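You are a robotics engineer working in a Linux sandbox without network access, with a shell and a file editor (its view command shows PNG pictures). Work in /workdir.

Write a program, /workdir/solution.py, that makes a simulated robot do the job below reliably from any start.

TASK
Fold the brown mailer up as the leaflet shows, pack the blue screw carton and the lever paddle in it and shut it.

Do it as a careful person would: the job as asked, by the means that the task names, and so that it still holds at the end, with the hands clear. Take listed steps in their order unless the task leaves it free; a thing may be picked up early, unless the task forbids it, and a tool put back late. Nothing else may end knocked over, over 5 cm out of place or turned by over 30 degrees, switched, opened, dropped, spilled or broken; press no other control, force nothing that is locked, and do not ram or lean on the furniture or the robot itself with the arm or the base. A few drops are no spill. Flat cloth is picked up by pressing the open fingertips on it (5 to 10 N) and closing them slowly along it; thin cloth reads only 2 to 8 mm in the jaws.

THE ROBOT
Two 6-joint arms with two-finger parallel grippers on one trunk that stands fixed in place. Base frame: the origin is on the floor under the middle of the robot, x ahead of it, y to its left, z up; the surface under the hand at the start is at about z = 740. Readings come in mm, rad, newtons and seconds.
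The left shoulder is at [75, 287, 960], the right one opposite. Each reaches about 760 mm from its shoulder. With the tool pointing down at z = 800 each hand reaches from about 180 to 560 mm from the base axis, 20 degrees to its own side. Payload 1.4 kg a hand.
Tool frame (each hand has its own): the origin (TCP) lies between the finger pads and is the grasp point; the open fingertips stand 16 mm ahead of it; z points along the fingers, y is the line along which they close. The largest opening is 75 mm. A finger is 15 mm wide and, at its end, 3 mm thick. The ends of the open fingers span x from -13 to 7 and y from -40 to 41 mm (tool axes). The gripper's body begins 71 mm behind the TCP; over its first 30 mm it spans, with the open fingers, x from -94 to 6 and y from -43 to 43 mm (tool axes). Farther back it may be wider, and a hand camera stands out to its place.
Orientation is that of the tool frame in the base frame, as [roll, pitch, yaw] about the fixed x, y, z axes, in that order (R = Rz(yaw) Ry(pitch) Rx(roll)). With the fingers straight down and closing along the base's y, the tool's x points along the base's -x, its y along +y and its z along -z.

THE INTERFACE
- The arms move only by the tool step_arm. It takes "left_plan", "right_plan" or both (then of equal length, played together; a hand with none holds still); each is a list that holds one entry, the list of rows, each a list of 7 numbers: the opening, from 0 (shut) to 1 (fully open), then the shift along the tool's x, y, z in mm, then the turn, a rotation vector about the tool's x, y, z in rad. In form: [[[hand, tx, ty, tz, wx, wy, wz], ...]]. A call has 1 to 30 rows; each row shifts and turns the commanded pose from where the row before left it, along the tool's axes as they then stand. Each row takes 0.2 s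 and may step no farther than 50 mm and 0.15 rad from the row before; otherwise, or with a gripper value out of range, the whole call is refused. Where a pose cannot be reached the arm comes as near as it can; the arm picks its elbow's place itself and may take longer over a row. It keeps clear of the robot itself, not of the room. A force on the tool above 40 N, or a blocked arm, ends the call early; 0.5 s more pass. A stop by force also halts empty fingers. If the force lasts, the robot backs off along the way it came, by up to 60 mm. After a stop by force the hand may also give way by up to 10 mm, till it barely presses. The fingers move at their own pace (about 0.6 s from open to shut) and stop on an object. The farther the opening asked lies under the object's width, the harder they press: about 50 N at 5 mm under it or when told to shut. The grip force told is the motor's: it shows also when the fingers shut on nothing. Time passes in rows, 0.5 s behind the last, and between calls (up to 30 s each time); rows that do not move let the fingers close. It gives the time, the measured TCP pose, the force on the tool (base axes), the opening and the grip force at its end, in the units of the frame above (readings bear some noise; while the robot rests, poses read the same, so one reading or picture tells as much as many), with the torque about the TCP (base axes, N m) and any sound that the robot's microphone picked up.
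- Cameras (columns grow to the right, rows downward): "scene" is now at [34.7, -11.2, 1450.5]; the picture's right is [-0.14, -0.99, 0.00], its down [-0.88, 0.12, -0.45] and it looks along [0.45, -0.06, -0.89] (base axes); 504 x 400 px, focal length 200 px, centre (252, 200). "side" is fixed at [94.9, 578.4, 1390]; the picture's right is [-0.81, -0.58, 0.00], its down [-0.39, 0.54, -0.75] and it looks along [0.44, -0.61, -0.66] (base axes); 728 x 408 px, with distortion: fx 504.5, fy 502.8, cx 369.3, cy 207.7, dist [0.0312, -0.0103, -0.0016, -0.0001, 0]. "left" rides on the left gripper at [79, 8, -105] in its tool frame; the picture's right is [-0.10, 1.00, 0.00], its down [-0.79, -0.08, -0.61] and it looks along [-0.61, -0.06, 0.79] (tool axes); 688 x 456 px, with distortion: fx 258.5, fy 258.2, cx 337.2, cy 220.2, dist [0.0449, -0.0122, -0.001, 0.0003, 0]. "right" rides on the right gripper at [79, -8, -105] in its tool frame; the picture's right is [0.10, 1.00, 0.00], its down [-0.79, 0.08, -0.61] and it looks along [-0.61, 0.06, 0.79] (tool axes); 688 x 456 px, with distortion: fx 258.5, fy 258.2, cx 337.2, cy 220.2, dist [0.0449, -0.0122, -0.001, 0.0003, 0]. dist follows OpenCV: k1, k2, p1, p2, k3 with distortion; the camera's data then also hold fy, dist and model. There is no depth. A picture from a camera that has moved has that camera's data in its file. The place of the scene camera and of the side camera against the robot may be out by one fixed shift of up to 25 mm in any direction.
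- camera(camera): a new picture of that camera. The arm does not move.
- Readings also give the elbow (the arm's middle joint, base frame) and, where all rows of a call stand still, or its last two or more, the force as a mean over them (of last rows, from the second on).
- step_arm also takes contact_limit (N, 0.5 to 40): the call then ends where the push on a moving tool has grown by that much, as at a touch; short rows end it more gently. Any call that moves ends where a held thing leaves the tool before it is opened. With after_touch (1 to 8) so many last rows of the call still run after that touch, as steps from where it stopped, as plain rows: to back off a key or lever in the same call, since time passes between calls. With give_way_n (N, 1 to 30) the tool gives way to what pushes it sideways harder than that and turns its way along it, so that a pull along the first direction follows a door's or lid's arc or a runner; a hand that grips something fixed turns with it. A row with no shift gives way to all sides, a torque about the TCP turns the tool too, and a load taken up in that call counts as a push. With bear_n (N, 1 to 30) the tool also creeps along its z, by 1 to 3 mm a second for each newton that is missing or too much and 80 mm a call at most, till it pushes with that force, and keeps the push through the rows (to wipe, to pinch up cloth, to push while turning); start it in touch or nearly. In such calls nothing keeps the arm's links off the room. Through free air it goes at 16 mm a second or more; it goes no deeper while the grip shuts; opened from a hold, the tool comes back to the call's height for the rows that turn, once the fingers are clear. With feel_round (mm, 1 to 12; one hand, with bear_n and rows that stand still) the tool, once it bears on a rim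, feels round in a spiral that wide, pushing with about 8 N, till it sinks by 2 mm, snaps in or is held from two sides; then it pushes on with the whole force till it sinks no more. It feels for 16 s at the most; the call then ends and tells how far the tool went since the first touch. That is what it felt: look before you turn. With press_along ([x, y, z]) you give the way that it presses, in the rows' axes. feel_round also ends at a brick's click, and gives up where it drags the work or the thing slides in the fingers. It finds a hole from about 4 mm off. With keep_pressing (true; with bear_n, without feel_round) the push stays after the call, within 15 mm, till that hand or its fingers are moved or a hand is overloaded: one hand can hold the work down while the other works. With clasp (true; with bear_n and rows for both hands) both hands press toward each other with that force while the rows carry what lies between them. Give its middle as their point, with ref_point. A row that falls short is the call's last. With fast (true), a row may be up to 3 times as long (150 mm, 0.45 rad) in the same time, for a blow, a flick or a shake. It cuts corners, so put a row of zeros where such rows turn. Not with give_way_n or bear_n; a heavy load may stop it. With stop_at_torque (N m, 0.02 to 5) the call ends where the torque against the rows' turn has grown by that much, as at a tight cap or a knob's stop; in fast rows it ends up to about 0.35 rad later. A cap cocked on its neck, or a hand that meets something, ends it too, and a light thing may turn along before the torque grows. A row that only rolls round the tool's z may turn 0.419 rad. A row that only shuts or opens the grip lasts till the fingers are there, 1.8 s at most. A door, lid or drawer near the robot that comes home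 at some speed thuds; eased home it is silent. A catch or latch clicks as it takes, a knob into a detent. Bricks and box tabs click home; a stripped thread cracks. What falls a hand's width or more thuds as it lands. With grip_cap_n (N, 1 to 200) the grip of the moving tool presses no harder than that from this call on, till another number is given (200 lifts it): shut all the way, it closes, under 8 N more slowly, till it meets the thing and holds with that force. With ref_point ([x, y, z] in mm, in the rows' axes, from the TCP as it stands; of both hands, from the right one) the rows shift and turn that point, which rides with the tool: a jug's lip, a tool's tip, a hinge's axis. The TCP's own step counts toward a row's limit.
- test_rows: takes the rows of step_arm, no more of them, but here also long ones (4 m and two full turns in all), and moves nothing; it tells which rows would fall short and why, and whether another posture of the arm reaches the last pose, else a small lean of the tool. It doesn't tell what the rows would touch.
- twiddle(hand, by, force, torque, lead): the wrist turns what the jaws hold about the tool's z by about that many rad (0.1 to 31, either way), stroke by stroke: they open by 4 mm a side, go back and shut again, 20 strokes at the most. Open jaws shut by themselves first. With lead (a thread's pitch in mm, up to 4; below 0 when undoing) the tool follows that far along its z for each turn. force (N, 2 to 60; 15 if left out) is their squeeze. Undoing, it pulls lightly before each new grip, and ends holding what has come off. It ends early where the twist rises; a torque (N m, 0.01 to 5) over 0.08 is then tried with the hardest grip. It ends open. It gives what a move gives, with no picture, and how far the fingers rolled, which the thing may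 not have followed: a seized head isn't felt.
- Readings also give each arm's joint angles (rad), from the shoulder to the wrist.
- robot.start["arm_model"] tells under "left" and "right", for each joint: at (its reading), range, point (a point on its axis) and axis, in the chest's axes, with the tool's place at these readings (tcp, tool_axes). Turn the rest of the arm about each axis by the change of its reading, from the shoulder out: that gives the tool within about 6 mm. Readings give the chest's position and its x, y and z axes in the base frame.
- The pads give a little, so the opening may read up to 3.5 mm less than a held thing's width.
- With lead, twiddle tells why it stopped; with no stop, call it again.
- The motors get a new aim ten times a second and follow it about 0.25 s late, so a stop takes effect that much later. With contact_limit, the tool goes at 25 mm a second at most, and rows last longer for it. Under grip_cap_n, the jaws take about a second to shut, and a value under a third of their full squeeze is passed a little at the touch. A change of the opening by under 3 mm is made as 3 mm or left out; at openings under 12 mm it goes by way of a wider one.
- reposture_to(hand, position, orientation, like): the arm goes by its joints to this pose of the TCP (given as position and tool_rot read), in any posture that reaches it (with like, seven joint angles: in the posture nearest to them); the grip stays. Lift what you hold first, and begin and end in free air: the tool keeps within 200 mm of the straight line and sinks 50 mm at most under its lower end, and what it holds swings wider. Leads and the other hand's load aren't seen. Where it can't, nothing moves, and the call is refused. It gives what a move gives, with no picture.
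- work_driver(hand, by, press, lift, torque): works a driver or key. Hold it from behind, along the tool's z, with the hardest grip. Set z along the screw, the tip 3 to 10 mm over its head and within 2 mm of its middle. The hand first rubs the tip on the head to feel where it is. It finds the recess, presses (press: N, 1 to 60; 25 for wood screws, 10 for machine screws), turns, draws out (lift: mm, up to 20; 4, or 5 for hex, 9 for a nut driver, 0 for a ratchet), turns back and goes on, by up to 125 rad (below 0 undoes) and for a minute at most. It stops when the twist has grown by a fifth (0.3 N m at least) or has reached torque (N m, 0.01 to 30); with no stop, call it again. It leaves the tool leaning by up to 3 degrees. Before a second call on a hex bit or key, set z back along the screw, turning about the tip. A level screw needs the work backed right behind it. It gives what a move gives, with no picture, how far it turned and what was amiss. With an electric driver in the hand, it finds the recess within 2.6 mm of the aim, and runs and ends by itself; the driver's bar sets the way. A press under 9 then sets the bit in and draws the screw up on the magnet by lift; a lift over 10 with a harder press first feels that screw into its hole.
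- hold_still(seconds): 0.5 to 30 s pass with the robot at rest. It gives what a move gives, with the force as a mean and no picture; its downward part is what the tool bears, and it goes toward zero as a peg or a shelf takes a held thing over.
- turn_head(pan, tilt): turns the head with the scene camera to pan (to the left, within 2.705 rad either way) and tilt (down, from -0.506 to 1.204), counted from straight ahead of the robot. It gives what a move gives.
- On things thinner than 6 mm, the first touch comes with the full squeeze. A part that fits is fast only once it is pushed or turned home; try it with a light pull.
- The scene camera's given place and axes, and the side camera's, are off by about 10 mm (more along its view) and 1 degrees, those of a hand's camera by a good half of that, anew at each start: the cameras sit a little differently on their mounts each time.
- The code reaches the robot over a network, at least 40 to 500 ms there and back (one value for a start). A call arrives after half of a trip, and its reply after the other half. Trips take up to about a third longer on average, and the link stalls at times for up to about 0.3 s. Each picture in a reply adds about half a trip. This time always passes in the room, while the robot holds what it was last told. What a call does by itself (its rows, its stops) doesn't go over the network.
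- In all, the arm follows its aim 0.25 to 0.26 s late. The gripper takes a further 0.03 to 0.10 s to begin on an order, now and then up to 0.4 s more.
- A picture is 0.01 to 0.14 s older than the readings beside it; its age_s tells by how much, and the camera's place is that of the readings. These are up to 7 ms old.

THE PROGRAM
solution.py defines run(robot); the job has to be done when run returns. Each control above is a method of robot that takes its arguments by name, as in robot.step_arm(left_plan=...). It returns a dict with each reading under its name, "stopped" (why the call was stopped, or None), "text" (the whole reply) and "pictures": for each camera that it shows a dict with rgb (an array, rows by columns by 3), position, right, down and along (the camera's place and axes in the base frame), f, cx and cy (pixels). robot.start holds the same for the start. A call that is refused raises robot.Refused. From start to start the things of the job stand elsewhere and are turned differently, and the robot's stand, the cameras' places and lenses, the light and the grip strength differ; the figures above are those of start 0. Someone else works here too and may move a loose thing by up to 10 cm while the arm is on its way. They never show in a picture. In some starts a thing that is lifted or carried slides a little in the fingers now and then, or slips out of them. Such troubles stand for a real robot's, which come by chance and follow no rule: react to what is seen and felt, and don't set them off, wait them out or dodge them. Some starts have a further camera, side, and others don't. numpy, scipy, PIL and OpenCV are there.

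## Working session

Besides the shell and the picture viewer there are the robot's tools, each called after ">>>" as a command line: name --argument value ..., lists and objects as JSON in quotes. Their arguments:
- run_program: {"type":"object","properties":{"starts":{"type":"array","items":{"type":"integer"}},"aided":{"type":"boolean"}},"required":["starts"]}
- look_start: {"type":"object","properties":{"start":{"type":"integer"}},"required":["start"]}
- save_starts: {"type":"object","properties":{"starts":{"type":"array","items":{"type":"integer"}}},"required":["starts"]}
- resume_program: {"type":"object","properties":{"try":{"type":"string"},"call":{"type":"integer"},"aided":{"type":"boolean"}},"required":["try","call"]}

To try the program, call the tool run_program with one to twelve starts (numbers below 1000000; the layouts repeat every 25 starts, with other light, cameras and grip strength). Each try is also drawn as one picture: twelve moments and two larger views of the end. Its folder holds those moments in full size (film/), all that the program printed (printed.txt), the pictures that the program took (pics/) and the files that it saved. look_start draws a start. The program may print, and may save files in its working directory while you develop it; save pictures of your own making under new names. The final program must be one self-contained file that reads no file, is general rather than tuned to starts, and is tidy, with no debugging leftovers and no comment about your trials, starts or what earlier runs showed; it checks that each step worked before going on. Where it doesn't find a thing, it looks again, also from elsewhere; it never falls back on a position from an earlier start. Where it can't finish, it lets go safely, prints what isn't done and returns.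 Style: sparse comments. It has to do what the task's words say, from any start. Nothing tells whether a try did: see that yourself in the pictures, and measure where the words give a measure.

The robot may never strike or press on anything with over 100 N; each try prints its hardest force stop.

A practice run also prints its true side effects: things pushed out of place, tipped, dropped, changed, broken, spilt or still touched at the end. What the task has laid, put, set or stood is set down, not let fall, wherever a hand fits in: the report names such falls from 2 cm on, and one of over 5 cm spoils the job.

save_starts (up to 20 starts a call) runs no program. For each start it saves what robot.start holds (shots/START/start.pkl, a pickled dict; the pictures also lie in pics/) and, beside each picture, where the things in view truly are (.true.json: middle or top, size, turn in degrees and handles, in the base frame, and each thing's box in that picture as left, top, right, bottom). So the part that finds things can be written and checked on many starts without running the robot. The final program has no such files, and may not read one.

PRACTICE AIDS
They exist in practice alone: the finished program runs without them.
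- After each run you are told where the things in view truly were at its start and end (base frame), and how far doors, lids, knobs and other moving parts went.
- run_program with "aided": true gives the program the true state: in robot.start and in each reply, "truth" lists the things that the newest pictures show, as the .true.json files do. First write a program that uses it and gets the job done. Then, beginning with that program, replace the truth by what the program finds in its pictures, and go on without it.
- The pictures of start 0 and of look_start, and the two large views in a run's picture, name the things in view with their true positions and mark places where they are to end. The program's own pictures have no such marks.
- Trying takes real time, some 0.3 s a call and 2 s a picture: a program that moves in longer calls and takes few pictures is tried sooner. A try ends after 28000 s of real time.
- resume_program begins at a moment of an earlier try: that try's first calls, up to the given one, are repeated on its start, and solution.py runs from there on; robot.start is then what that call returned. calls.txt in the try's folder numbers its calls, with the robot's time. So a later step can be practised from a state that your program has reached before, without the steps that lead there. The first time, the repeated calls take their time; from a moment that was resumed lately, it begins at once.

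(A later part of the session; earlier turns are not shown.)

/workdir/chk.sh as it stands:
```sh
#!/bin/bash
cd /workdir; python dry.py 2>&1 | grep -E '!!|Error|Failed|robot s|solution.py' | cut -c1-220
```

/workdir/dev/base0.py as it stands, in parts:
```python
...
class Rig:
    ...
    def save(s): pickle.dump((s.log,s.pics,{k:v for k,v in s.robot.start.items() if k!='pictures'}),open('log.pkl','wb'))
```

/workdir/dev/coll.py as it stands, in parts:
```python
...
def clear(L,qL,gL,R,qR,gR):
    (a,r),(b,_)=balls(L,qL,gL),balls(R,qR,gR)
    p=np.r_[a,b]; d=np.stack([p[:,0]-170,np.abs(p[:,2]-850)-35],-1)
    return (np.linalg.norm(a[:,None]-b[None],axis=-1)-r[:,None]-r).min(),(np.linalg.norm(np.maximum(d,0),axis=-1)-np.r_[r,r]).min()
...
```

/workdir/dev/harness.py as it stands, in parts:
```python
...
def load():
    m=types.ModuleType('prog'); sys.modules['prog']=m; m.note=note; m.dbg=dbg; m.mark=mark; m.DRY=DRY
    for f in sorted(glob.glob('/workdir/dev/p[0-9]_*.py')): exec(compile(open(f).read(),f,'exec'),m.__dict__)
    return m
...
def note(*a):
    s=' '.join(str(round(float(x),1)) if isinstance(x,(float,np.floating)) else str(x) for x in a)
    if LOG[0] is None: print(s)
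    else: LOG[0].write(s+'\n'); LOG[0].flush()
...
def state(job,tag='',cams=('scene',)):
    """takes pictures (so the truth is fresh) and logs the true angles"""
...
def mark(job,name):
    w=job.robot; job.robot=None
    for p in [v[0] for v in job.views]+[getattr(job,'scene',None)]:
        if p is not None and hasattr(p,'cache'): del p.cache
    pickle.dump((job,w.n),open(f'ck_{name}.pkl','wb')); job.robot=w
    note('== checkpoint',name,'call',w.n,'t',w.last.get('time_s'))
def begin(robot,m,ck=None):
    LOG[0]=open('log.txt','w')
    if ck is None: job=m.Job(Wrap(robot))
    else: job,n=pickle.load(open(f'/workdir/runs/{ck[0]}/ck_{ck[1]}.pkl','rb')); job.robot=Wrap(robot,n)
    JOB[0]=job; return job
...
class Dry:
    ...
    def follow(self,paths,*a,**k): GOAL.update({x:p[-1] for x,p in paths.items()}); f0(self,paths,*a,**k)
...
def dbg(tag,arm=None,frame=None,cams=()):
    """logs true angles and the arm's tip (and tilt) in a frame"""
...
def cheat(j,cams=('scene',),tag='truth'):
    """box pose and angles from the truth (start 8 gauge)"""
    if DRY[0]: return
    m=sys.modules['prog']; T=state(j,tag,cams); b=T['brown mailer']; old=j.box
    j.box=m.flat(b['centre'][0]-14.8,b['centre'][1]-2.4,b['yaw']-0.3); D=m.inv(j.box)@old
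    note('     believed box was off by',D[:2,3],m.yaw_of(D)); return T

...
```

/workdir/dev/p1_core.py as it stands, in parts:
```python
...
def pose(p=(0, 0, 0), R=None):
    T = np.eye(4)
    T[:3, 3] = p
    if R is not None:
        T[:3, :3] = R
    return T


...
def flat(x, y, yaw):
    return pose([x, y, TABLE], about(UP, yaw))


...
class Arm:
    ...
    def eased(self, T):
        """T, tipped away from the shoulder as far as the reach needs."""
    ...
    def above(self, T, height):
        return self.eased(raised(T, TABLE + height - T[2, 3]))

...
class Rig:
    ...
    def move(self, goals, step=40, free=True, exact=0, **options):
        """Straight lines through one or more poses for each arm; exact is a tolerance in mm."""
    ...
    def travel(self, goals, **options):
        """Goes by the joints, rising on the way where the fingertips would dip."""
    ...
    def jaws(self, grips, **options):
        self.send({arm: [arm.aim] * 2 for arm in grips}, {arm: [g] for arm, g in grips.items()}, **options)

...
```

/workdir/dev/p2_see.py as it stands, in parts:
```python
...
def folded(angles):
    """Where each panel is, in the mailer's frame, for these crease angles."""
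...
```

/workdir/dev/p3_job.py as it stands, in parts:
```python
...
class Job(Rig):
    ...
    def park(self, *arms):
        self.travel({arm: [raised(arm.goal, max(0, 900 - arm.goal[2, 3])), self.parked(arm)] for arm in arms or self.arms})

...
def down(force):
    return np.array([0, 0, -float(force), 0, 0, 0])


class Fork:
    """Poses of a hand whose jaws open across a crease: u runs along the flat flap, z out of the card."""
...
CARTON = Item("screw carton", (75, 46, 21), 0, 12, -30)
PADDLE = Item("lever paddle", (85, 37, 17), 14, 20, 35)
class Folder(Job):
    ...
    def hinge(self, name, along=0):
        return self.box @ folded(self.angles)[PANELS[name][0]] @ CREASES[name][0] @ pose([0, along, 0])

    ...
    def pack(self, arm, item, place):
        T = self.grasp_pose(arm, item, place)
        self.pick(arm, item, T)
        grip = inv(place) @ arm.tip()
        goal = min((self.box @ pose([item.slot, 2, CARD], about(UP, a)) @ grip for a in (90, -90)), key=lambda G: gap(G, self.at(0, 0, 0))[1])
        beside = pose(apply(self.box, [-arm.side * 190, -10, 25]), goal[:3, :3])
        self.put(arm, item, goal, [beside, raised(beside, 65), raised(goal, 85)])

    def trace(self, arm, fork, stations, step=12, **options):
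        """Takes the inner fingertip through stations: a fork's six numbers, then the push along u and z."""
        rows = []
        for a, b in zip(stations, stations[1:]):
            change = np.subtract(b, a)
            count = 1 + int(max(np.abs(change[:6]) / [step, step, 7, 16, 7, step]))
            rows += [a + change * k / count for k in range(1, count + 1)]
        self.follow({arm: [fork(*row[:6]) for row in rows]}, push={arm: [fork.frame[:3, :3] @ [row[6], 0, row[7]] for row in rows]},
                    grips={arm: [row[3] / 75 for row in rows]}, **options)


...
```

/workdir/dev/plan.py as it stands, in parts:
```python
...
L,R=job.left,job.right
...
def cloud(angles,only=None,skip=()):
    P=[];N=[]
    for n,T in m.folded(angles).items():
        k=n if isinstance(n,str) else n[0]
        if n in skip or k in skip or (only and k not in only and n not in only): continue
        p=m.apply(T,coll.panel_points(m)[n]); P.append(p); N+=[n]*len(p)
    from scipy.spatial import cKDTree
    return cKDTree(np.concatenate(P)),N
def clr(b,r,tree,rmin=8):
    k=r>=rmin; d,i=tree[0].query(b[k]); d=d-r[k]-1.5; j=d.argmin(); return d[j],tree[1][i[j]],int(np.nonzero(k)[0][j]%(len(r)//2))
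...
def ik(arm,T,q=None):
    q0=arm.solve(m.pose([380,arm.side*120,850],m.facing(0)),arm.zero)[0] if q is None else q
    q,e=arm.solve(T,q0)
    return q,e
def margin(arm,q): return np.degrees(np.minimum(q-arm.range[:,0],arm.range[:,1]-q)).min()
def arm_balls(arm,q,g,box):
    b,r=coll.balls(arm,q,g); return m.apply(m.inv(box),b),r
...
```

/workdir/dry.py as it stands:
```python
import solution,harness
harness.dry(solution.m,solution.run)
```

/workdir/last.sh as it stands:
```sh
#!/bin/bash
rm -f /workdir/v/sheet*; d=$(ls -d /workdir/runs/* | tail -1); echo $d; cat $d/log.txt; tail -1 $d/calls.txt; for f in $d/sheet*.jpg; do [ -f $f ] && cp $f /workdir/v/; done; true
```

```bash
cd /workdir; python - <<'E'
s=open('dev/p3_job.py').read()
s=s.replace('''    def trace(self, arm, fork, stations''','''    def wing_fork(self, arm, along):
        s = -arm.side
        return Fork(arm, self.hinge(("wing", s), s * along), s, -12)

    def take_lid(self, arm):
        """Pinches the lid and its flat wing from the side."""
        fork = self.wing_fork(arm, -28)
        start = fork(75, 32, -90, 64)
        self.travel({arm: [arm.above(start, 170), start]}, grips={arm: [64 / 75]}, grip_cap_n=200)
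        self.move({arm: fork(-14, 32, -90, 64)}, step=18, exact=2.5)
        dbg('astride', arm, fork.frame)
        self.jaws({arm: 0}, grip_cap_n=30)
        dbg('lid pinched', arm, fork.frame)

    def swing_lid(self, arms, angle, weight=8):
        """Turns the lid to this angle by the hands that hold it."""
        start, lid = self.angles["lid"], lambda a: self.box @ folded({**self.angles, "lid": a})["lid"]
        steps = np.linspace(start, angle, 3 + int(abs(angle - start) / 6))[1:]
        self.follow({arm: [lid(a) @ inv(lid(start)) @ arm.goal for a in steps] for arm in arms}, push={arm: down(weight) for arm in arms}, rest=2)
        self.angles = {**self.angles, "lid": angle}
        dbg('swung', arms[0], None)

    def fold_flap(self, arm, fork, start, via):
        """One finger pushes a flap of the lid round its crease, then the jaws press it flat on the lid."""
        def station(angle, radius, width=56, push=1.0):
            c, s = np.cos(np.radians(angle)), np.sin(np.radians(angle))
            force = push * np.clip(10 + angle, 0, 29 + 0.4 * angle) * 1.5 / radius
            return radius * c, radius * s, -90, width, fork.pitch, 0, -s * force, c * force

        first = station(start - 28, 40, push=0)
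        outside = fork(first[0] + 42, *first[1:4])
        self.travel({arm: [*via(outside), outside]}, grips={arm: [56 / 75]}, grip_cap_n=200)
        self.move({arm: fork(*first[:4])}, step=18, exact=2.5)
        dbg('behind', arm, fork.frame)
        self.trace(arm, fork, [first] + [station(a, 38) for a in np.linspace(start, 90, 5)], step=10)
        dbg('half', arm, fork.frame)
        self.trace(arm, fork, [station(a, r) for a, r in ((90, 38), (112, 39), (134, 42))], step=10)
        dbg('round', arm, fork.frame)
        self.follow({arm: [fork(-30, 2 + 28, -90, 56)] * 3}, grips={arm: [0]}, grip_cap_n=20, rest=3)
        dbg('flat', arm, fork.frame)

    def leave_flap(self, arm, fork, width=30):
        T = arm.tip()
        self.follow({arm: [T] * 3}, grips={arm: [arm.grip, width / 75]}, grip_cap_n=200)
        self.follow({arm: [pose(T[:3, 3] + d * fork.frame[:3, 0], T[:3, :3]) for d in (6, 14, 24, 36, 50, 70)]})
        dbg('left', arm, fork.frame)

    def trace(self, arm, fork, stations''')
open('dev/p3_job.py','w').write(s)
E
cat > solution.py <<'E'
import sys; sys.path.insert(0,'/workdir/dev')
from harness import *
m=load(); globals().update({k:v for k,v in m.__dict__.items() if k[0]!='_'})
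@guard
def run(robot):
    j=begin(robot,m,('065_start8','end')); L,R=j.left,j.right
    cheat(j)
    j.pack(L,CARTON,flat(332-14.8,430-2.4,-137)); j.park(L); cheat(j)
    j.pack(R,PADDLE,flat(528-14.8,-310-2.4,-148)); j.park(R); cheat(j)
    note({k:(v['centre'],v['yaw'],v['tilt']) for k,v in KNOW.items() if k in('lever paddle','blue screw carton')})
    mark(j,'packed')
    j.angles={'back':90,'lid':-25}
    j.take_lid(L); j.swing_lid([L],15); L.press=10
    mark(j,'held')
    fork=Fork(R,j.hinge('tuck',-25),None,0)
    note('way',fork.way)
    j.fold_flap(R,fork,22,lambda T:[R.above(T,280)]); state(j,'tuck',('scene','left'))
    j.leave_flap(R,fork); state(j,'tuck left')
    mark(j,'tuck')
E
python dry.py 2>&1 | tail -20; python - <<'E'
from PIL import Image
im=Image.open('/workdir/runs/065_start8/film/11_613s.png').crop((380,145,440,195)).resize((600,500),Image.BICUBIC); im.save('/workdir/v/a.png')
E
```

```text
way -1
ution.py", line 17, in run
    j.fold_flap(R,fork,22,lambda T:[R.above(T,280)]); state(j,'tuck',('scene','left'))
    ~~~~~~~~~~~^^^^^^^^^^^^^^^^^^^^^^^^^^^^^^^^^^^^^
  File "/workdir/dev/p3_job.py", line 431, in fold_flap
    self.travel({arm: [*via(outside), outside]}, grips={arm: [56 / 75]}, grip_cap_n=200)
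                        ~~~^^^^^^^^^
  File "/workdir/solution.py", line 17, in <lambda>
    j.fold_flap(R,fork,22,lambda T:[R.above(T,280)]); state(j,'tuck',('scene','left'))
                                    ~~~~~~~^^^^^^^
  File "/workdir/dev/p1_core.py", line 198, in above
    return self.eased(raised(T, TABLE + height - T[2, 3]))
           ~~~~~~~~~~^^^^^^^^^^^^^^^^^^^^^^^^^^^^^^^^^^^^^
  File "/workdir/dev/p1_core.py", line 195, in eased
    raise Failed(f"the {self.name} hand cannot reach {np.round(T[:3, 3])}")
prog.Failed: the right hand cannot reach [ 419.  -24. 1020.]

== checkpoint end call 337 t None
real s 0.8 {}
 robot s 55.800000000000004
```

View /workdir/v/a.png

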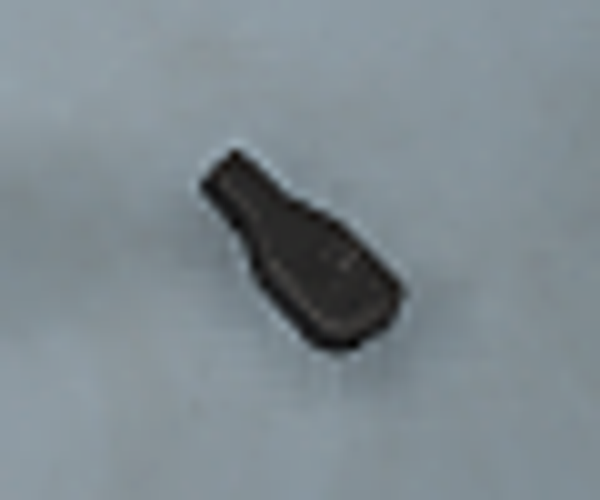

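```bash
cat > /tmp/w.py <<'E'
import sys; sys.path.insert(0,'/workdir/dev')
from plan import *
np.set_printoptions(precision=0,suppress=True,linewidth=200)
A={'front':90,'back':90,'tuck':22}
for s in (1,-1): A.update({('outer',s):90,('rim',s):82,('inner',s):97,('front ear',s):90,('back ear',s):90})
for bx in (380,410):
 box=m.flat(bx,0,-90)
 for lid in (0,15,25,35):
    A['lid']=lid
    frl=box@m.folded(A)['lid']@m.CREASES['wing',-1][0]@m.pose([0,28,0])
    qL,eL=ik(L,m.Fork(L,frl,-1,-12)(-14,1.5,-90,3))
    for way in (1,-1):
      for pitch in (-45,-30,-15,0,15,30,45):
        fr=box@m.folded(A)['lid']@m.CREASES['tuck'][0]@m.pose([0,-35,0])
        f=m.Fork(R,fr,way,pitch); out=[]
        for u,z,w,t in ((80,-5,55,22),(40,-5,55,22),(0,38,55,90),(-29,29,55,130),(-30,7,9,172)):
            T=f(u,z,-90,w); q,e=ik(R,T)
            A['tuck']=t
            b,r=arm_balls(R,q,w/75,box); c=clr(b,r,cloud(A,skip=('tuck','lid')))
            out.append(f'e{e:3.0f} m{margin(R,q):3.0f} c{c[0]:3.0f} a{coll.clear(L,qL,0.05,R,q,w/75)[0]:3.0f}')
        if sum(o.startswith('e  0') for o in out)>=4: print(bx,lid,round(eL),way,pitch,' | '.join(out))
E
python /tmp/w.py
```

```text
380 0 0 1 45 e  0 m 22 c103 a149 | e  0 m 31 c 66 a139 | e  0 m 47 c 40 a125 | e  0 m 48 c 30 a113 | e  0 m 48 c 17 a110
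380 0 0 -1 -45 e  0 m  8 c 78 a149 | e  0 m  8 c 40 a139 | e  0 m  6 c 17 a125 | e  0 m  7 c 19 a113 | e  0 m  7 c -4 a110
380 0 0 -1 -30 e  0 m  7 c 98 a149 | e  0 m  7 c 58 a138 | e  0 m  5 c 26 a125 | e  0 m  6 c 21 a112 | e  0 m  5 c -3 a110
380 15 0 1 0 e 39 m  3 c 90 a104 | e  0 m 13 c 77 a 84 | e  0 m 28 c 54 a 58 | e  0 m 32 c 51 a 49 | e  0 m 32 c 44 a 45
380 15 0 1 15 e  0 m 21 c109 a144 | e  0 m 30 c 74 a112 | e  0 m 43 c 50 a 85 | e  0 m 48 c 45 a 73 | e  0 m 48 c 37 a 70
380 15 0 1 30 e  0 m 36 c107 a149 | e  0 m 44 c 71 a138 | e  0 m 57 c 45 a113 | e  0 m 61 c 37 a100 | e  0 m 62 c 27 a 98
380 15 0 1 45 e  0 m 49 c103 a149 | e  0 m 55 c 66 a139 | e  0 m 56 c 40 a125 | e  0 m 56 c 30 a113 | e  0 m 56 c 17 a110
380 15 0 -1 -45 e  0 m  7 c 78 a149 | e  0 m  7 c 40 a139 | e  0 m  5 c 17 a125 | e  0 m  6 c 19 a113 | e  0 m  6 c -4 a110
380 15 0 -1 -30 e  0 m  4 c 98 a149 | e  0 m  5 c 58 a138 | e  0 m  3 c 26 a125 | e  0 m  4 c 21 a112 | e  0 m  4 c -3 a110
380 25 0 1 -15 e  7 m  3 c112 a 87 | e  0 m 10 c 78 a 57 | e  0 m 23 c 48 a 35 | e  0 m 27 c 34 a 26 | e  0 m 27 c 18 a 26
380 25 0 1 0 e  0 m 22 c111 a117 | e  0 m 30 c 77 a 84 | e  0 m 42 c 54 a 58 | e  0 m 46 c 51 a 49 | e  0 m 47 c 44 a 45
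380 25 0 1 15 e  0 m 38 c109 a144 | e  0 m 46 c 74 a112 | e  0 m 58 c 50 a 85 | e  0 m 63 c 45 a 73 | e  0 m 63 c 37 a 70
380 25 0 1 30 e  0 m 51 c107 a149 | e  0 m 59 c 71 a138 | e  0 m 54 c 45 a113 | e  0 m 55 c 37 a100 | e  0 m 55 c 27 a 98
380 25 0 1 45 e  0 m 61 c103 a149 | e  0 m 57 c 66 a139 | e  0 m 44 c 40 a125 | e  0 m 46 c 30 a113 | e  0 m 45 c 17 a110
380 25 0 -1 -45 e  0 m  6 c 78 a149 | e  0 m  7 c 40 a139 | e  0 m  6 c 17 a125 | e  0 m  7 c 19 a113 | e  0 m  7 c -4 a110
380 25 0 -1 -30 e  0 m  3 c 98 a149 | e  0 m  4 c 58 a138 | e  1 m  3 c 26 a125 | e  0 m  4 c 21 a112 | e  0 m  4 c -3 a110
380 35 0 1 -15 e  0 m 15 c111 a 79 | e  0 m 23 c 78 a 57 | e  0 m 34 c 48 a 35 | e  0 m 39 c 34 a 26 | e  0 m 39 c 18 a 26
380 35 0 1 0 e  0 m 35 c111 a115 | e  0 m 44 c 77 a 84 | e  0 m 56 c 54 a 58 | e  0 m 60 c 51 a 49 | e  0 m 60 c 44 a 45
380 35 0 1 15 e  0 m 52 c109 a144 | e  0 m 60 c 74 a112 | e  0 m 53 c 50 a 85 | e  0 m 54 c 45 a 73 | e  0 m 54 c 37 a 70
380 35 0 1 30 e  0 m 54 c107 a149 | e  0 m 51 c 71 a138 | e  0 m 41 c 45 a113 | e  0 m 43 c 37 a100 | e  0 m 42 c 27 a 98
380 35 0 1 45 e  0 m 44 c103 a149 | e  0 m 42 c 66 a139 | e  0 m 32 c 40 a125 | e  0 m 34 c 30 a113 | e  0 m 34 c 17 a110
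380 35 0 -1 -45 e  0 m  6 c 78 a149 | e  0 m  7 c 40 a139 | e  0 m  7 c 17 a125 | e  0 m  8 c 19 a113 | e  0 m  8 c -4 a110
380 35 0 -1 -30 e  3 m  3 c 98 a149 | e  0 m  4 c 58 a138 | e  0 m  3 c 26 a125 | e  0 m  5 c 21 a112 | e  0 m  5 c -3 a110
410 0 0 1 45 e 63 m 14 c 64 a150 | e  0 m 25 c 66 a139 | e  0 m 42 c 40 a125 | e  0 m 47 c 30 a113 | e  0 m 47 c 17 a110
410 0 0 -1 -45 e  0 m  9 c 78 a149 | e  0 m  9 c 40 a139 | e  0 m  8 c 17 a125 | e  0 m  8 c 19 a113 | e  0 m  8 c -4 a110
410 0 0 -1 -30 e 16 m  9 c 88 a147 | e  0 m  9 c 58 a138 | e  0 m  7 c 26 a125 | e  0 m  7 c 21 a112 | e  0 m  7 c -3 a110
410 15 0 1 15 e  0 m 18 c109 a144 | e  0 m 27 c 74 a112 | e  0 m 41 c 50 a 85 | e  0 m 45 c 45 a 73 | e  0 m 45 c 37 a 70
410 15 0 1 30 e  0 m 33 c107 a149 | e  0 m 41 c 71 a138 | e  0 m 55 c 45 a113 | e  0 m 59 c 37 a100 | e  0 m 59 c 27 a 98
410 15 0 1 45 e  0 m 46 c103 a149 | e  0 m 54 c 66 a139 | e  0 m 55 c 40 a125 | e  0 m 54 c 30 a113 | e  0 m 54 c 17 a110
410 15 0 -1 -45 e  0 m  8 c 78 a150 | e  0 m  9 c 40 a139 | e  0 m  7 c 17 a125 | e  0 m  8 c 19 a113 | e  0 m  8 c -4 a110
410 15 0 -1 -30 e  0 m  6 c 98 a149 | e  0 m  7 c 58 a138 | e  0 m  5 c 26 a125 | e  0 m  6 c 21 a112 | e  0 m  6 c -3 a110
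410 25 0 1 0 e  0 m 21 c111 a117 | e  0 m 29 c 77 a 84 | e  0 m 41 c 54 a 58 | e  0 m 45 c 51 a 49 | e  0 m 45 c 44 a 45
410 25 0 1 15 e  0 m 37 c109 a144 | e  0 m 45 c 74 a112 | e  0 m 57 c 50 a 85 | e  0 m 61 c 45 a 73 | e  0 m 62 c 37 a 70
410 25 0 1 30 e  0 m 50 c107 a149 | e  0 m 58 c 71 a138 | e  0 m 60 c 45 a113 | e  0 m 61 c 37 a100 | e  0 m 61 c 27 a 98
410 25 0 1 45 e  0 m 59 c103 a149 | e  0 m 58 c 66 a139 | e  0 m 50 c 40 a125 | e  0 m 52 c 30 a113 | e  0 m 52 c 17 a110
410 25 0 -1 -45 e  0 m  8 c 78 a149 | e  0 m  8 c 40 a139 | e  0 m  7 c 17 a125 | e  0 m  8 c 19 a113 | e  0 m  8 c -4 a110
410 25 0 -1 -30 e  0 m  5 c 98 a149 | e  0 m  6 c 58 a138 | e  0 m  5 c 26 a125 | e  0 m  6 c 21 a112 | e  0 m  6 c -3 a110
410 35 0 1 -15 e  0 m 16 c111 a 90 | e  0 m 24 c 78 a 57 | e  0 m 35 c 48 a 35 | e  0 m 39 c 34 a 26 | e  0 m 39 c 18 a 26
410 35 0 1 0 e  0 m 37 c111 a117 | e  0 m 44 c 77 a 84 | e  0 m 56 c 54 a 58 | e  0 m 60 c 51 a 49 | e  0 m 61 c 44 a 45
410 35 0 1 15 e  0 m 53 c109 a144 | e  0 m 61 c 74 a112 | e  0 m 57 c 50 a 85 | e  0 m 59 c 45 a 73 | e  0 m 59 c 37 a 70
410 35 0 1 30 e  0 m 58 c107 a149 | e  0 m 56 c 71 a138 | e  0 m 46 c 45 a113 | e  0 m 48 c 37 a100 | e  0 m 48 c 27 a 98
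410 35 0 1 45 e  0 m 49 c103 a149 | e  0 m 47 c 66 a139 | e  0 m 37 c 40 a125 | e  0 m 40 c 30 a113 | e  0 m 40 c 17 a110
410 35 0 -1 -45 e  0 m  8 c 78 a149 | e  0 m  9 c 40 a139 | e  0 m  8 c 17 a125 | e  0 m 10 c 19 a113 | e  0 m 10 c -4 a110
410 35 0 -1 -30 e  0 m  4 c 98 a149 | e  0 m  6 c 58 a138 | e  0 m  5 c 26 a125 | e  0 m  7 c 21 a112 | e  0 m  7 c -3 a110
```

```bash
cd /workdir; sed -i "s/j.swing_lid(\[L\],15)/j.swing_lid([L],25)/; s/fork=Fork(R,j.hinge('tuck',-25),None,0)/fork=Fork(R,j.hinge('tuck',-25),1,20)/; s/R.above(T,280)/T@pose([0,0,-30])/" solution.py; ./chk.sh
```

```text
 robot s 72.4
```

>>> resume_program --try "065_start8" --call 337 --aided true

```text
start 8: the program ran to its end; ended at 679 s after 32 calls; force stops 0; side effects: none; picture: runs/066_start8/film.png
truly, at the start (base frame, mm): brown mailer middle [426.0, -13.0, 741.0], turned -79.0 degrees; blue screw carton middle [332.0, 430.0, 750.0], turned -137.0 degrees; brown mailer inside top [430.0, -12.0, 743.0], turned -79.0 degrees; lever paddle middle [528.0, -310.0, 748.0], turned -148.0 degrees; brown mailer left inner wall middle [388.0, 180.0, 741.0], turned to 0.0 degrees (shut 90.0, open 0.0); brown mailer right front ear middle [361.0, -143.0, 741.0], turned to -0.0 degrees (shut 90.0, open 0.0); brown mailer left wall top middle [395.0, 146.0, 741.0], turned to 0.0 degrees (shut 90.0, open 0.0); brown mailer left outer wall middle [402.0, 111.0, 741.0], turned to -0.0 degrees (shut 90.0, open 0.0); brown mailer front wall middle [339.0, -30.0, 741.0], turned to 0.0 degrees (shut 90.0, open 0.0); brown mailer left front ear middle [318.0, 83.0, 741.0], turned to -0.0 degrees (shut 90.0, open 0.0); brown mailer right outer wall middle [450.0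, -137.0, 741.0], turned to -0.0 degrees (shut 90.0, open 0.0); brown mailer right wall top middle [456.0, -172.0, 741.0], turned to 0.0 degrees (shut 90.0, open 0.0); brown mailer left back ear middle [490.0, 116.0, 741.0], turned to 0.0 degrees (shut 90.0, open 0.0); brown mailer right inner wall middle [463.0, -207.0, 741.0], turned to 0.0 degrees (shut 90.0, open 0.0); brown mailer right back ear middle [534.0, -109.0, 741.0], turned to 0.0 degrees (shut 90.0, open 0.0); brown mailer back wall middle [513.0, 4.0, 741.0], turned to -0.0 degrees (shut 90.0, open 0.0)
truly, at the end (base frame, mm): brown mailer middle [392.0, 5.0, 741.0], turned -87.0 degrees; blue screw carton middle [374.0, 472.0, 750.0], turned -137.0 degrees; brown mailer inside top [396.0, 6.0, 743.0], turned -87.0 degrees; lever paddle middle [393.0, -31.0, 751.0], turned -178.0 degrees; brown mailer left lid wing middle [468.0, 115.0, 856.0], turned to 1.2 degrees (shut 90.0, open 0.0); brown mailer left wall top middle [388.0, 95.0, 807.0], turned to 82.8 degrees (shut 90.0, open 0.0); brown mailer left front ear middle [356.0, 94.0, 773.0], turned to 89.5 degrees (shut 90.0, open 0.0); brown mailer left outer wall middle [388.0, 99.0, 774.0], turned to 89.6 degrees (shut 90.0, open 0.0); brown mailer right wall top middle [397.0, -85.0, 807.0], turned to 81.1 degrees (shut 90.0, open 0.0); brown mailer right lid wing middle [479.0, -96.0, 856.0], turned to 0.1 degrees (shut 90.0, open 0.0); brown mailer left inner wall middle [388.0, 92.0, 775.0], turned to 96.6 degrees (shut 90.0, open 0.0); brown mailer left back ear middle [419.0, 97.0, 773.0], turned to 89.5 degrees (shut 90.0, open 0.0); brown mailer right outer wall middle [397.0, -88.0, 774.0], turned to 89.6 degrees (shut 90.0, open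 0.0); brown mailer right inner wall middle [397.0, -81.0, 776.0], turned to 98.2 degrees (shut 90.0, open 0.0)
truly, parts that move: brown mailer left inner wall turns from 90 (shut) to 0 (open) degrees: 0 at the start, 0 to 125.7 on the way, 96.6 at the end; brown mailer right front ear turns from 90 (shut) to 0 (open) degrees: -0 at the start, -0 to -0 on the way, -0 at the end; brown mailer left wall top turns from 90 (shut) to 0 (open) degrees: 0 at the start, -0.2 to 83.4 on the way, 82.8 at the end; brown mailer left outer wall turns from 90 (shut) to 0 (open) degrees: -0 at the start, -0.3 to 90.4 on the way, 89.6 at the end; brown mailer front wall turns from 90 (shut) to 0 (open) degrees: 0 at the start, 0 to 89.3 on the way, 89.3 at the end; brown mailer left front ear turns from 90 (shut) to 0 (open) degrees: -0 at the start, -0 to 90.1 on the way, 89.5 at the end; brown mailer right outer wall turns from 90 (shut) to 0 (open) degrees: -0 at the start, -0 to 90.2 on the way, 89.6 at the end; brown mailer right wall top turns from 90 (shut) to 0 (open) degrees: 0 at the start, 0 to 82.9 on the way, 81.1 at the end
```

```bash
cd /workdir; ./last.sh
```

```text
/workdir/runs/066_start8
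#338 truth | box [394.0, 0.0, 741.0] -85.0 0 | Lbe=90 Lfe=90 Linner=96 Louter=90 Lwall top=83 Rinner=98 Router=90 Rwall top=81
     believed box was off by [0. 0.] 0.0
#345 picked | box [394.0, 0.0, 741.0] -85.0 0 | back=90 front=89 Lbe=90 Lfe=90 Linner=96 Louter=90 Lwall top=83 Rinner=98 Router=90 Rwall top=81
     tip [-437.6  -27.4    6. ] goal [-433.6  -26.6    5. ] rot err [-0.   0.3  0.5] F [ 2.4 -5.5 -9.8] open 0.0 grip 4.0
#349 over | box [394.0, 0.0, 741.0] -85.0 0 | back=90 front=89 Lbe=90 Lfe=90 Linner=96 Louter=90 Lwall top=83 lid=-27 Rinner=98 Router=90 Rwall top=81
     tip [-33.8   2.8  32.2] goal [-33.6   3.8  34. ] rot err [ 0. -0.  0.] F [10.  10.4  1.4] open 0.0 grip 3.5
#350 set | box [394.0, 0.0, 741.0] -85.0 0 | back=90 front=89 Lbe=90 Lfe=90 Linner=97 Louter=90 Lwall top=83 lid=-27 Rinner=98 Router=90 Rwall top=81
     tip [-37.2   1.2   5. ] goal [-33.6   3.8   7. ] rot err [-0.3  0.2  0.3] F [-0.7  0.9 -9.8] open 0.0 grip 3.3
#354 truth | box [393.0, 5.0, 741.0] -88.0 0 | Lbe=90 Lfe=90 Linner=97 Louter=90 Lwall top=83 Rinner=98 Router=90 Rwall top=81
     believed box was off by [5.  0.9] 3.0
#360 picked | box [393.0, 5.0, 741.0] -88.0 0 | back=90 front=89 Lfe=90 Louter=90 Lwall top=83 lid=-28 Rinner=98 Router=90 Rwall top=81 tuck flap=22
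     tip [326.1 114.2   2.7] goal [325.9 113.5   5. ] rot err [ 0.  -0.1 -0.2] F [-0.4 -5.2 -3.2] open 36.3 grip 16.4
#364 over | box [393.0, 5.0, 741.0] -88.0 0 | back=90 front=89 Lbe=90 Lfe=90 Linner=97 Louter=90 Lwall top=83 lid=-28 Rinner=98 Router=90 Rwall top=81
     tip [ 35.4 -11.8  30.1] goal [ 35.5 -11.5  30.7] rot err [ 0.1 -0.2  0.5] F [11.3 -9.6  5.9] open 36.3 grip 16.7
#365 set | box [393.0, 5.0, 741.0] -88.0 0 | back=90 front=89 Lbe=90 Lfe=90 Linner=97 Louter=90 Lwall top=83 lid=-28 Rinner=98 Router=90 Rwall top=81
     tip [ 35.1 -16.2   3.3] goal [ 35.5 -11.5   3.7] rot err [-0.7 -0.1 -0.4] F [ 2.9 -0.3 -9.3] open 36.3 grip 16.1
#369 truth | box [392.0, 5.0, 741.0] -87.0 0 | Lbe=90 Lfe=90 Linner=97 Louter=90 Lwall top=83 Rinner=98 Router=90 Rwall top=81
     believed box was off by [0. 1.] -1.0
{'blue screw carton': ([374.0, 472.0, 750.0], -137.0, 0), 'lever paddle': ([393.0, -31.0, 751.0], -178.0, 0)}
== checkpoint packed call 369 t 678.3
Traceback (most recent call last):
  File "/workdir/dev/harness.py", line 70, in run
    try: f(robot)
         ~^^^^^^^
  File "solution.py", line 13, in run
    j.take_lid(L); j.swing_lid([L],25); L.press=10
    ~~~~~~~~~~^^^
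  File "/workdir/dev/p3_job.py", line 408, in take_lid
    self.travel({arm: [arm.above(start, 170), start]}, grips={arm: [64 / 75]}, grip_cap_n=200)
                       ~~~~~~~~~^^^^^^^^^^^^
  File "/workdir/dev/p1_core.py", line 198, in above
    return self.eased(raised(T, TABLE + height - T[2, 3]))
           ~~~~~~~~~~^^^^^^^^^^^^^^^^^^^^^^^^^^^^^^^^^^^^^
  File "/workdir/dev/p1_core.py", line 195, in eased
    raise Failed(f"the {self.name} hand cannot reach {np.round(T[:3, 3])}")
prog.Failed: the left hand cannot reach [442. 163. 910.]

== checkpoint end call 369 t 678.3
real s 88.2 {'camera': array([3., 2., 0.]), 'step_arm': array([29., 85., 66.])}
369 678.7 s camera
```

```bash
cd /workdir; python - <<'E'
s=open('dev/p3_job.py').read()
s=s.replace("self.travel({arm: [arm.above(start, 170), start]}, grips={arm: [64 / 75]}","self.travel({arm: [arm.eased(fork(120, 32, -90, 64, along=15)), start]}, grips={arm: [64 / 75]}")
open('dev/p3_job.py','w').write(s)
E
cat > solution.py <<'E'
import sys; sys.path.insert(0,'/workdir/dev')
from harness import *
m=load(); globals().update({k:v for k,v in m.__dict__.items() if k[0]!='_'})
@guard
def run(robot):
    j=begin(robot,m,('066_start8','packed')); L,R=j.left,j.right
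    cheat(j)
    j.pack(L,CARTON,flat(374-14.8,472-2.4,-137)); j.park(L); cheat(j)
    note({k:(v['centre'],v['yaw'],v['tilt']) for k,v in KNOW.items() if k in('lever paddle','blue screw carton')})
    mark(j,'packed')
    j.angles={'back':90,'lid':-22}
    j.take_lid(L); j.swing_lid([L],25); L.press=10
    mark(j,'held')
    fork=Fork(R,j.hinge('tuck',-25),1,20)
    j.fold_flap(R,fork,22,lambda T:[T@pose([0,0,-30])]); state(j,'tuck',('scene','left'))
    j.leave_flap(R,fork); state(j,'tuck left')
    mark(j,'tuck')
E
./chk.sh
```

```text
  File "/workdir/solution.py", line 12, in run
    raise Failed(f"the {self.name} hand cannot reach {np.round(T[:3, 3])}")
prog.Failed: the left hand cannot reach [444. 208. 855.]
 robot s 23.0
```

```bash
cat > /tmp/w.py <<'E'
import sys; sys.path.insert(0,'/workdir/dev')
from plan import *
np.set_printoptions(precision=0,suppress=True,linewidth=200)
A={'front':90,'back':90,'tuck':22}
for s in (1,-1): A.update({('outer',s):90,('rim',s):82,('inner',s):97,('front ear',s):90,('back ear',s):90})
print(np.degrees(L.range))
for bx,yaw in ((380,-90),(380,-84),(380,-96),(410,-90)):
 box=m.flat(bx,0,yaw)
 for lid in (-27,-15,0):
    A['lid']=lid
    for pitch in (-12,-20,-28):
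        fr=box@m.folded(A)['lid']@m.CREASES['wing',-1][0]@m.pose([0,28,0])
        f=m.Fork(L,fr,-1,pitch); out=[]
        for u in (120,75,40,-14):
            T=f(u,32,-90,64); q,e=ik(L,T)
            out.append(f'e{e:3.0f} m{margin(L,q):3.0f}')
        print(bx,yaw,lid,pitch,' | '.join(out),np.degrees(q))
E
python /tmp/w.py
```

```text
[[-148.  173.]
 [ -88.  118.]
 [   2.  175.]
 [ -88.   88.]
 [   2.  178.]
 [-118.  118.]]
380 -90 -27 -12 e108 m  3 | e 19 m  3 | e  0 m 10 | e  0 m  9 [  8.  48.  93.  25.  11. -48.]
380 -90 -27 -20 e 72 m  3 | e  0 m  4 | e  0 m 17 | e  0 m 16 [ 10.  51.  81.  47.  18. -60.]
380 -90 -27 -28 e 54 m  3 | e  0 m  4 | e  0 m 13 | e  0 m 23 [ 12.  53.  72.  59.  25. -65.]
380 -90 -15 -12 e 27 m  3 | e  0 m 11 | e  0 m 10 | e  0 m 11 [  9.  41. 105.   9.  13. -49.]
380 -90 -15 -20 e  0 m  4 | e  0 m 19 | e  0 m 17 | e  0 m 18 [ 10.  41.  97.  28.  20. -59.]
380 -90 -15 -28 e  0 m 10 | e  0 m 23 | e  0 m 25 | e  0 m 25 [ 12.  42.  90.  39.  27. -63.]
380 -90 0 -12 e 60 m  3 | e  0 m  9 | e  0 m 10 | e  0 m 13 [  9.  35. 118. -11.  15. -51.]
380 -90 0 -20 e  0 m  4 | e  0 m 18 | e  0 m 18 | e  0 m 21 [ 11.  32. 113.   6.  23. -59.]
380 -90 0 -28 e  0 m 15 | e  0 m 26 | e  0 m 27 | e  0 m 29 [ 14.  31. 110.  16.  31. -63.]
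380 -84 -27 -12 e 17 m  3 | e  0 m 10 | e  0 m  9 | e  0 m 11 [  7.  41. 110.  -7.  13. -26.]
380 -84 -27 -20 e  0 m  6 | e  0 m 17 | e  0 m 16 | e  0 m 17 [  9.  43.  98.  23.  19. -44.]
380 -84 -27 -28 e  0 m  8 | e  0 m 20 | e  0 m 23 | e  0 m 23 [ 11.  45.  88.  41.  25. -53.]
380 -84 -15 -12 e  0 m  5 | e  0 m 10 | e  0 m 10 | e  0 m 14 [  8.  36. 118. -18.  16. -31.]
380 -84 -15 -20 e  0 m 17 | e  0 m 17 | e  0 m 17 | e  0 m 20 [ 10.  35. 110.   8.  22. -45.]
380 -84 -15 -28 e  0 m 24 | e  0 m 25 | e  0 m 25 | e  0 m 27 [ 12.  35. 103.  23.  29. -52.]
380 -84 0 -12 e 13 m  3 | e  0 m 10 | e  0 m 12 | e  0 m 17 [  9.  32. 128. -32.  19. -37.]
380 -84 0 -20 e  0 m 15 | e  0 m 18 | e  0 m 20 | e  0 m 24 [ 11.  28. 124. -11.  26. -47.]
380 -84 0 -28 e  0 m 24 | e  0 m 27 | e  0 m 28 | e  0 m 32 [ 14.  26. 119.   3.  34. -52.]
380 -96 -27 -12 e120 m  3 | e 93 m  3 | e 53 m  3 | e  0 m  9 [  9.  60.  70.  62.  11. -74.]
380 -96 -27 -20 e106 m  3 | e 66 m  3 | e 30 m  3 | e  0 m 16 [ 11.  61.  61.  71.  18. -76.]
380 -96 -27 -28 e 91 m  3 | e 56 m  3 | e 27 m  3 | e  0 m 10 [ 13.  63.  53.  78.  26. -76.]
380 -96 -15 -12 e 84 m  3 | e 46 m  3 | e  0 m  8 | e  0 m 10 [ 10.  50.  86.  42.  12. -72.]
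380 -96 -15 -20 e 75 m  3 | e  3 m  3 | e  0 m 15 | e  0 m 17 [ 11.  49.  81.  50.  19. -74.]
380 -96 -15 -28 e 38 m  3 | e  0 m  7 | e  0 m 17 | e  0 m 25 [ 13.  49.  77.  55.  27. -74.]
380 -96 0 -12 e 53 m  3 | e 38 m  3 | e  0 m 11 | e  0 m 11 [ 10.  41. 103.  18.  13. -72.]
380 -96 0 -20 e 31 m  3 | e  0 m  9 | e  0 m 18 | e  0 m 19 [ 12.  38. 101.  25.  21. -74.]
380 -96 0 -28 e  0 m  6 | e  0 m 18 | e  0 m 26 | e  0 m 27 [ 14.  36.  99.  30.  29. -73.]
410 -90 -27 -12 e101 m  3 | e 53 m  3 | e  0 m 10 | e  0 m  9 [  8.  54.  81.  34.  11. -51.]
410 -90 -27 -20 e 76 m  3 | e 30 m  3 | e  0 m  9 | e  0 m 16 [  9.  58.  67.  55.  18. -62.]
410 -90 -27 -28 e 65 m  3 | e 28 m  3 | e  7 m  4 | e  0 m 20 [ 11.  62.  56.  68.  25. -67.]
410 -90 -15 -12 e 59 m  3 | e  0 m  8 | e  0 m 10 | e  0 m 11 [  8.  46.  94.  16.  13. -51.]
410 -90 -15 -20 e 20 m  3 | e  0 m 15 | e  0 m 17 | e  0 m 18 [ 10.  47.  86.  35.  20. -61.]
410 -90 -15 -28 e  0 m  5 | e  0 m 17 | e  0 m 25 | e  0 m 25 [ 12.  48.  79.  46.  27. -65.]
410 -90 0 -12 e 49 m  3 | e  0 m 11 | e  0 m 10 | e  0 m 13 [  9.  40. 109.  -4.  15. -53.]
410 -90 0 -20 e  0 m  5 | e  0 m 18 | e  0 m 18 | e  0 m 21 [ 11.  37. 104.  12.  23. -61.]
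410 -90 0 -28 e  0 m 16 | e  0 m 26 | e  0 m 26 | e  0 m 29 [ 13.  36. 100.  21.  31. -64.]
```

```bash
cd /workdir; python - <<'E'
s=open('dev/p3_job.py').read()
a=s.index("    def wing_fork"); b=s.index("    def swing_lid")
s=s[:a]+'''    def wing_fork(self, arm, along, pitch):
        s = -arm.side
        return Fork(arm, self.hinge(("wing", s), s * along), s, pitch)

    def take_lid(self, arm):
        """Pinches the lid and its flat wing from the side, which stands the lid upright."""
        self.angles = {"back": 90, "lid": 0}
        fork = self.wing_fork(arm, -28, -20)
        self.travel({arm: arm.eased(fork(76, 16, -90, 75, along=10))}, grips={arm: [1]}, grip_cap_n=200)
        self.move({arm: fork(-14, 16, -90, 75)}, step=18, exact=2.5)
        dbg('astride', arm, fork.frame)
        widths = (66, 57, 48, 39, 30, 21, 12)
        self.follow({arm: [fork(-14, min(16, w / 2), -90, w) for w in widths]}, grips={arm: [w / 75 for w in widths]}, rest=0)
        self.jaws({arm: 0}, grip_cap_n=30)
        dbg('lid pinched', arm, fork.frame)

'''+s[b:]
open('dev/p3_job.py','w').write(s)
E
./chk.sh
```

```text
 robot s 51.400000000000006
```

>>> resume_program --try "066_start8" --call 369 --aided true

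```text
start 8: the program ran to its end; ended at 743 s after 31 calls; force stops 0; side effects: spares lid is still touched; spares left dust is still touched; picture: runs/067_start8/film.png
truly, at the start (base frame, mm): brown mailer middle [426.0, -13.0, 741.0], turned -79.0 degrees; blue screw carton middle [332.0, 430.0, 750.0], turned -137.0 degrees; brown mailer inside top [430.0, -12.0, 743.0], turned -79.0 degrees; lever paddle middle [528.0, -310.0, 748.0], turned -148.0 degrees; brown mailer left inner wall middle [388.0, 180.0, 741.0], turned to 0.0 degrees (shut 90.0, open 0.0); brown mailer right front ear middle [361.0, -143.0, 741.0], turned to -0.0 degrees (shut 90.0, open 0.0); brown mailer left wall top middle [395.0, 146.0, 741.0], turned to 0.0 degrees (shut 90.0, open 0.0); brown mailer left outer wall middle [402.0, 111.0, 741.0], turned to -0.0 degrees (shut 90.0, open 0.0); brown mailer front wall middle [339.0, -30.0, 741.0], turned to 0.0 degrees (shut 90.0, open 0.0); brown mailer left front ear middle [318.0, 83.0, 741.0], turned to -0.0 degrees (shut 90.0, open 0.0); brown mailer right outer wall middle [450.0, -137.0, 741.0], turned to -0.0 degrees (shut 90.0, open 0.0); brown mailer right wall top middle [456.0, -172.0, 741.0], turned to 0.0 degrees (shut 90.0, open 0.0); brown mailer left back ear middle [490.0, 116.0, 741.0], turned to 0.0 degrees (shut 90.0, open 0.0); brown mailer right inner wall middle [463.0, -207.0, 741.0], turned to 0.0 degrees (shut 90.0, open 0.0); brown mailer right back ear middle [534.0, -109.0, 741.0], turned to 0.0 degrees (shut 90.0, open 0.0); brown mailer back wall middle [513.0, 4.0, 741.0], turned to -0.0 degrees (shut 90.0, open 0.0)
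truly, at the end (base frame, mm): brown mailer middle [396.0, 5.0, 741.0], turned -87.0 degrees; blue screw carton middle [395.0, 39.0, 753.0], turned -177.0 degrees; brown mailer inside top [400.0, 5.0, 743.0], turned -87.0 degrees; lever paddle middle [393.0, -33.0, 751.0], turned -178.0 degrees; brown mailer left lid wing middle [421.0, 113.0, 856.0], turned to -0.8 degrees (shut 90.0, open 0.0); brown mailer left wall top middle [391.0, 95.0, 807.0], turned to 82.6 degrees (shut 90.0, open 0.0); brown mailer tuck flap middle [375.0, 4.0, 893.0], turned to 86.2 degrees (shut 90.0, open 0.0); brown mailer left inner wall middle [391.0, 91.0, 775.0], turned to 96.7 degrees (shut 90.0, open 0.0); brown mailer left outer wall middle [391.0, 98.0, 774.0], turned to 89.6 degrees (shut 90.0, open 0.0); brown mailer lid middle [427.0, 7.0, 855.0], turned to 25.7 degrees (shut 90.0, open 0.0); brown mailer left front ear middle [360.0, 93.0, 773.0], turned to 89.5 degrees (shut 90.0, open 0.0); brown mailer back wall middle [452.0, 8.0, 774.0], turned to 91.2 degrees (shut 90.0, open 0.0); brown mailer right lid wing middle [433.0, -99.0, 856.0], turned to 0.1 degrees (shut 90.0, open 0.0); brown mailer front wall middle [340.0, 2.0, 774.0], turned to 89.5 degrees (shut 90.0, open 0.0); brown mailer right wall top middle [402.0, -85.0, 807.0], turned to 81.0 degrees (shut 90.0, open 0.0); brown mailer right inner wall middle [401.0, -81.0, 776.0], turned to 98.3 degrees (shut 90.0, open 0.0)
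truly, parts that move: brown mailer left inner wall turns from 90 (shut) to 0 (open) degrees: 0 at the start, 0 to 96.7 on the way, 96.7 at the end; brown mailer right front ear turns from 90 (shut) to 0 (open) degrees: -0 at the start, -0 to -0 on the way, -0 at the end; brown mailer left wall top turns from 90 (shut) to 0 (open) degrees: 0 at the start, 0 to 82.8 on the way, 82.6 at the end; brown mailer left outer wall turns from 90 (shut) to 0 (open) degrees: -0 at the start, -0 to 89.6 on the way, 89.6 at the end; brown mailer front wall turns from 90 (shut) to 0 (open) degrees: 0 at the start, 0 to 89.5 on the way, 89.5 at the end; brown mailer left front ear turns from 90 (shut) to 0 (open) degrees: -0 at the start, -0 to 89.5 on the way, 89.5 at the end; brown mailer right outer wall turns from 90 (shut) to 0 (open) degrees: -0 at the start, -0 to 89.6 on the way, 89.6 at the end; brown mailer right wall top turns from 90 (shut) to 0 (open) degrees: 0 at the start, 0 to 81.1 on the way, 81 at the end
```

```bash
cd /workdir; ./last.sh | sed -E 's/(Lbe|Lfe|Rbe|Rfe|Linner|Rinner|Louter|Router|Lwall top|Rwall top)=[0-9]+ ?//g'
```

```text
/workdir/runs/067_start8
#370 truth | box [392.0, 5.0, 741.0] -87.0 0 | 
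     believed box was off by [0. 0.] -0.0
#376 picked | box [392.0, 5.0, 741.0] -87.0 0 | 
     tip [-466.8    1.7    5.9] goal [-467.3    4.     5. ] rot err [-0.4  0.1  0.1] F [ 3.2 -4.  -7.6] open 45.2 grip 13.6
#380 over | box [392.0, 5.0, 741.0] -87.0 0 | back=90 front=89 lid=-27 tuck flap=22
     tip [-31.9   0.2  33.4] goal [-31.1  -0.1  33.9] rot err [-0.1  0.3 -0.3] F [-2.1 -3.1  8.9] open 45.1 grip 13.7
#381 set | box [392.0, 5.0, 741.0] -87.0 0 | back=90 front=89 lid=-27 tuck flap=22
     tip [-33.9  -2.9   5.2] goal [-31.1  -0.1   6.9] rot err [-0.4  0.4  0.3] F [-2.  -3.5 -9.2] open 45.1 grip 13.2
#385 truth | box [392.0, 5.0, 741.0] -88.0 0 | 
     believed box was off by [0. 0.] 1.0
{'blue screw carton': ([393.0, 39.0, 753.0], -177.0, 0), 'lever paddle': ([392.0, -31.0, 751.0], -178.0, 0)}
== checkpoint packed call 385 t 709.5
#387 astride | box [392.0, 5.0, 741.0] -88.0 0 | back=90 front=89 lid=-27 tuck flap=22
     tip [-15.5  -0.  -21.6] goal [-14.    0.  -21.5] rot err [-0.1  0.5 -0.1] F [-8.4  6.4 15.8] open 75.0 grip 0.1
#389 lid pinched | box [395.0, 3.0, 741.0] -87.0 0 | back=91 front=90 tuck flap=22
     tip [-15.1  -1.3   0.2] goal [-14.   0.   0.] rot err [ 0.6 -0.2  0.4] F [-4.  -6.1 21.6] open 2.5 grip 28.2
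#390 swung | box [393.0, 5.0, 741.0] -87.0 0 | back=91 front=90 lid=25 tuck flap=22
     tip [-70.5  38.7 100.4] goal [-68.3  40.6 100.5] rot err [ 0.5  0.5 -0. ] F [  1.7 -13.3  -1.8] open 2.5 grip 28.8
== checkpoint held call 390 t 724.4
#392 behind | box [393.0, 5.0, 741.0] -87.0 0 | back=91 front=90 lid=25 tuck flap=22
     tip [ 38.8   1.1 -30.9] goal [ 39.8   0.  -32.2] rot err [ 0.1  0.7 -0.8] F [-4.2 -0.7  2.3] open 56.3 grip 0.1
#393 half | box [393.0, 5.0, 741.0] -87.0 0 | back=91 front=90 lid=26 tuck flap=89
     tip [-0.1 -5.3 11.5] goal [ 0.  0. 10.] rot err [-1.   0.9  0.9] F [-8.1 -1.5  5.2] open 56.3 grip 0.0
#394 round | box [394.0, 5.0, 742.0] -87.0 0 | back=91 front=90 lid=26 tuck flap=131
     tip [-28.1  -2.4   2.3] goal [-29.2   0.    2.2] rot err [-0.2  0.8  0. ] F [-5.6  6.6 -7.3] open 56.4 grip 1.2
#395 flat | box [397.0, 4.0, 742.0] -86.0 0 | back=90 front=90 Lwing=-2 lid=26 tuck flap=134
     tip [-30.3  -0.5   8.9] goal [-30.   0.   2.] rot err [0.4 1.2 0.2] F [-4.5  0.   2.6] open 33.7 grip 0.3
#397 tuck | box [397.0, 5.0, 742.0] -86.0 0 | back=91 front=90 Lwing=-2 lid=26 tuck flap=147
#399 left | box [396.0, 5.0, 741.0] -87.0 0 | back=91 front=90 lid=26 tuck flap=86
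     tip [42.6 -0.3  5.5] goal [39.7 -0.5  8.9] rot err [-1.  -0.1 -0.7] F [ 8.2 -0.7  1.7] open 30.0 grip 0.1
#400 tuck left | box [396.0, 5.0, 741.0] -87.0 0 | back=91 front=90 lid=26 tuck flap=86
== checkpoint tuck call 400 t 742.6
== checkpoint end call 400 t 742.6
real s 160.7 {'camera': array([5., 8., 0.]), 'step_arm': array([ 26., 152.,  64.])}
400 743.0 s camera
```

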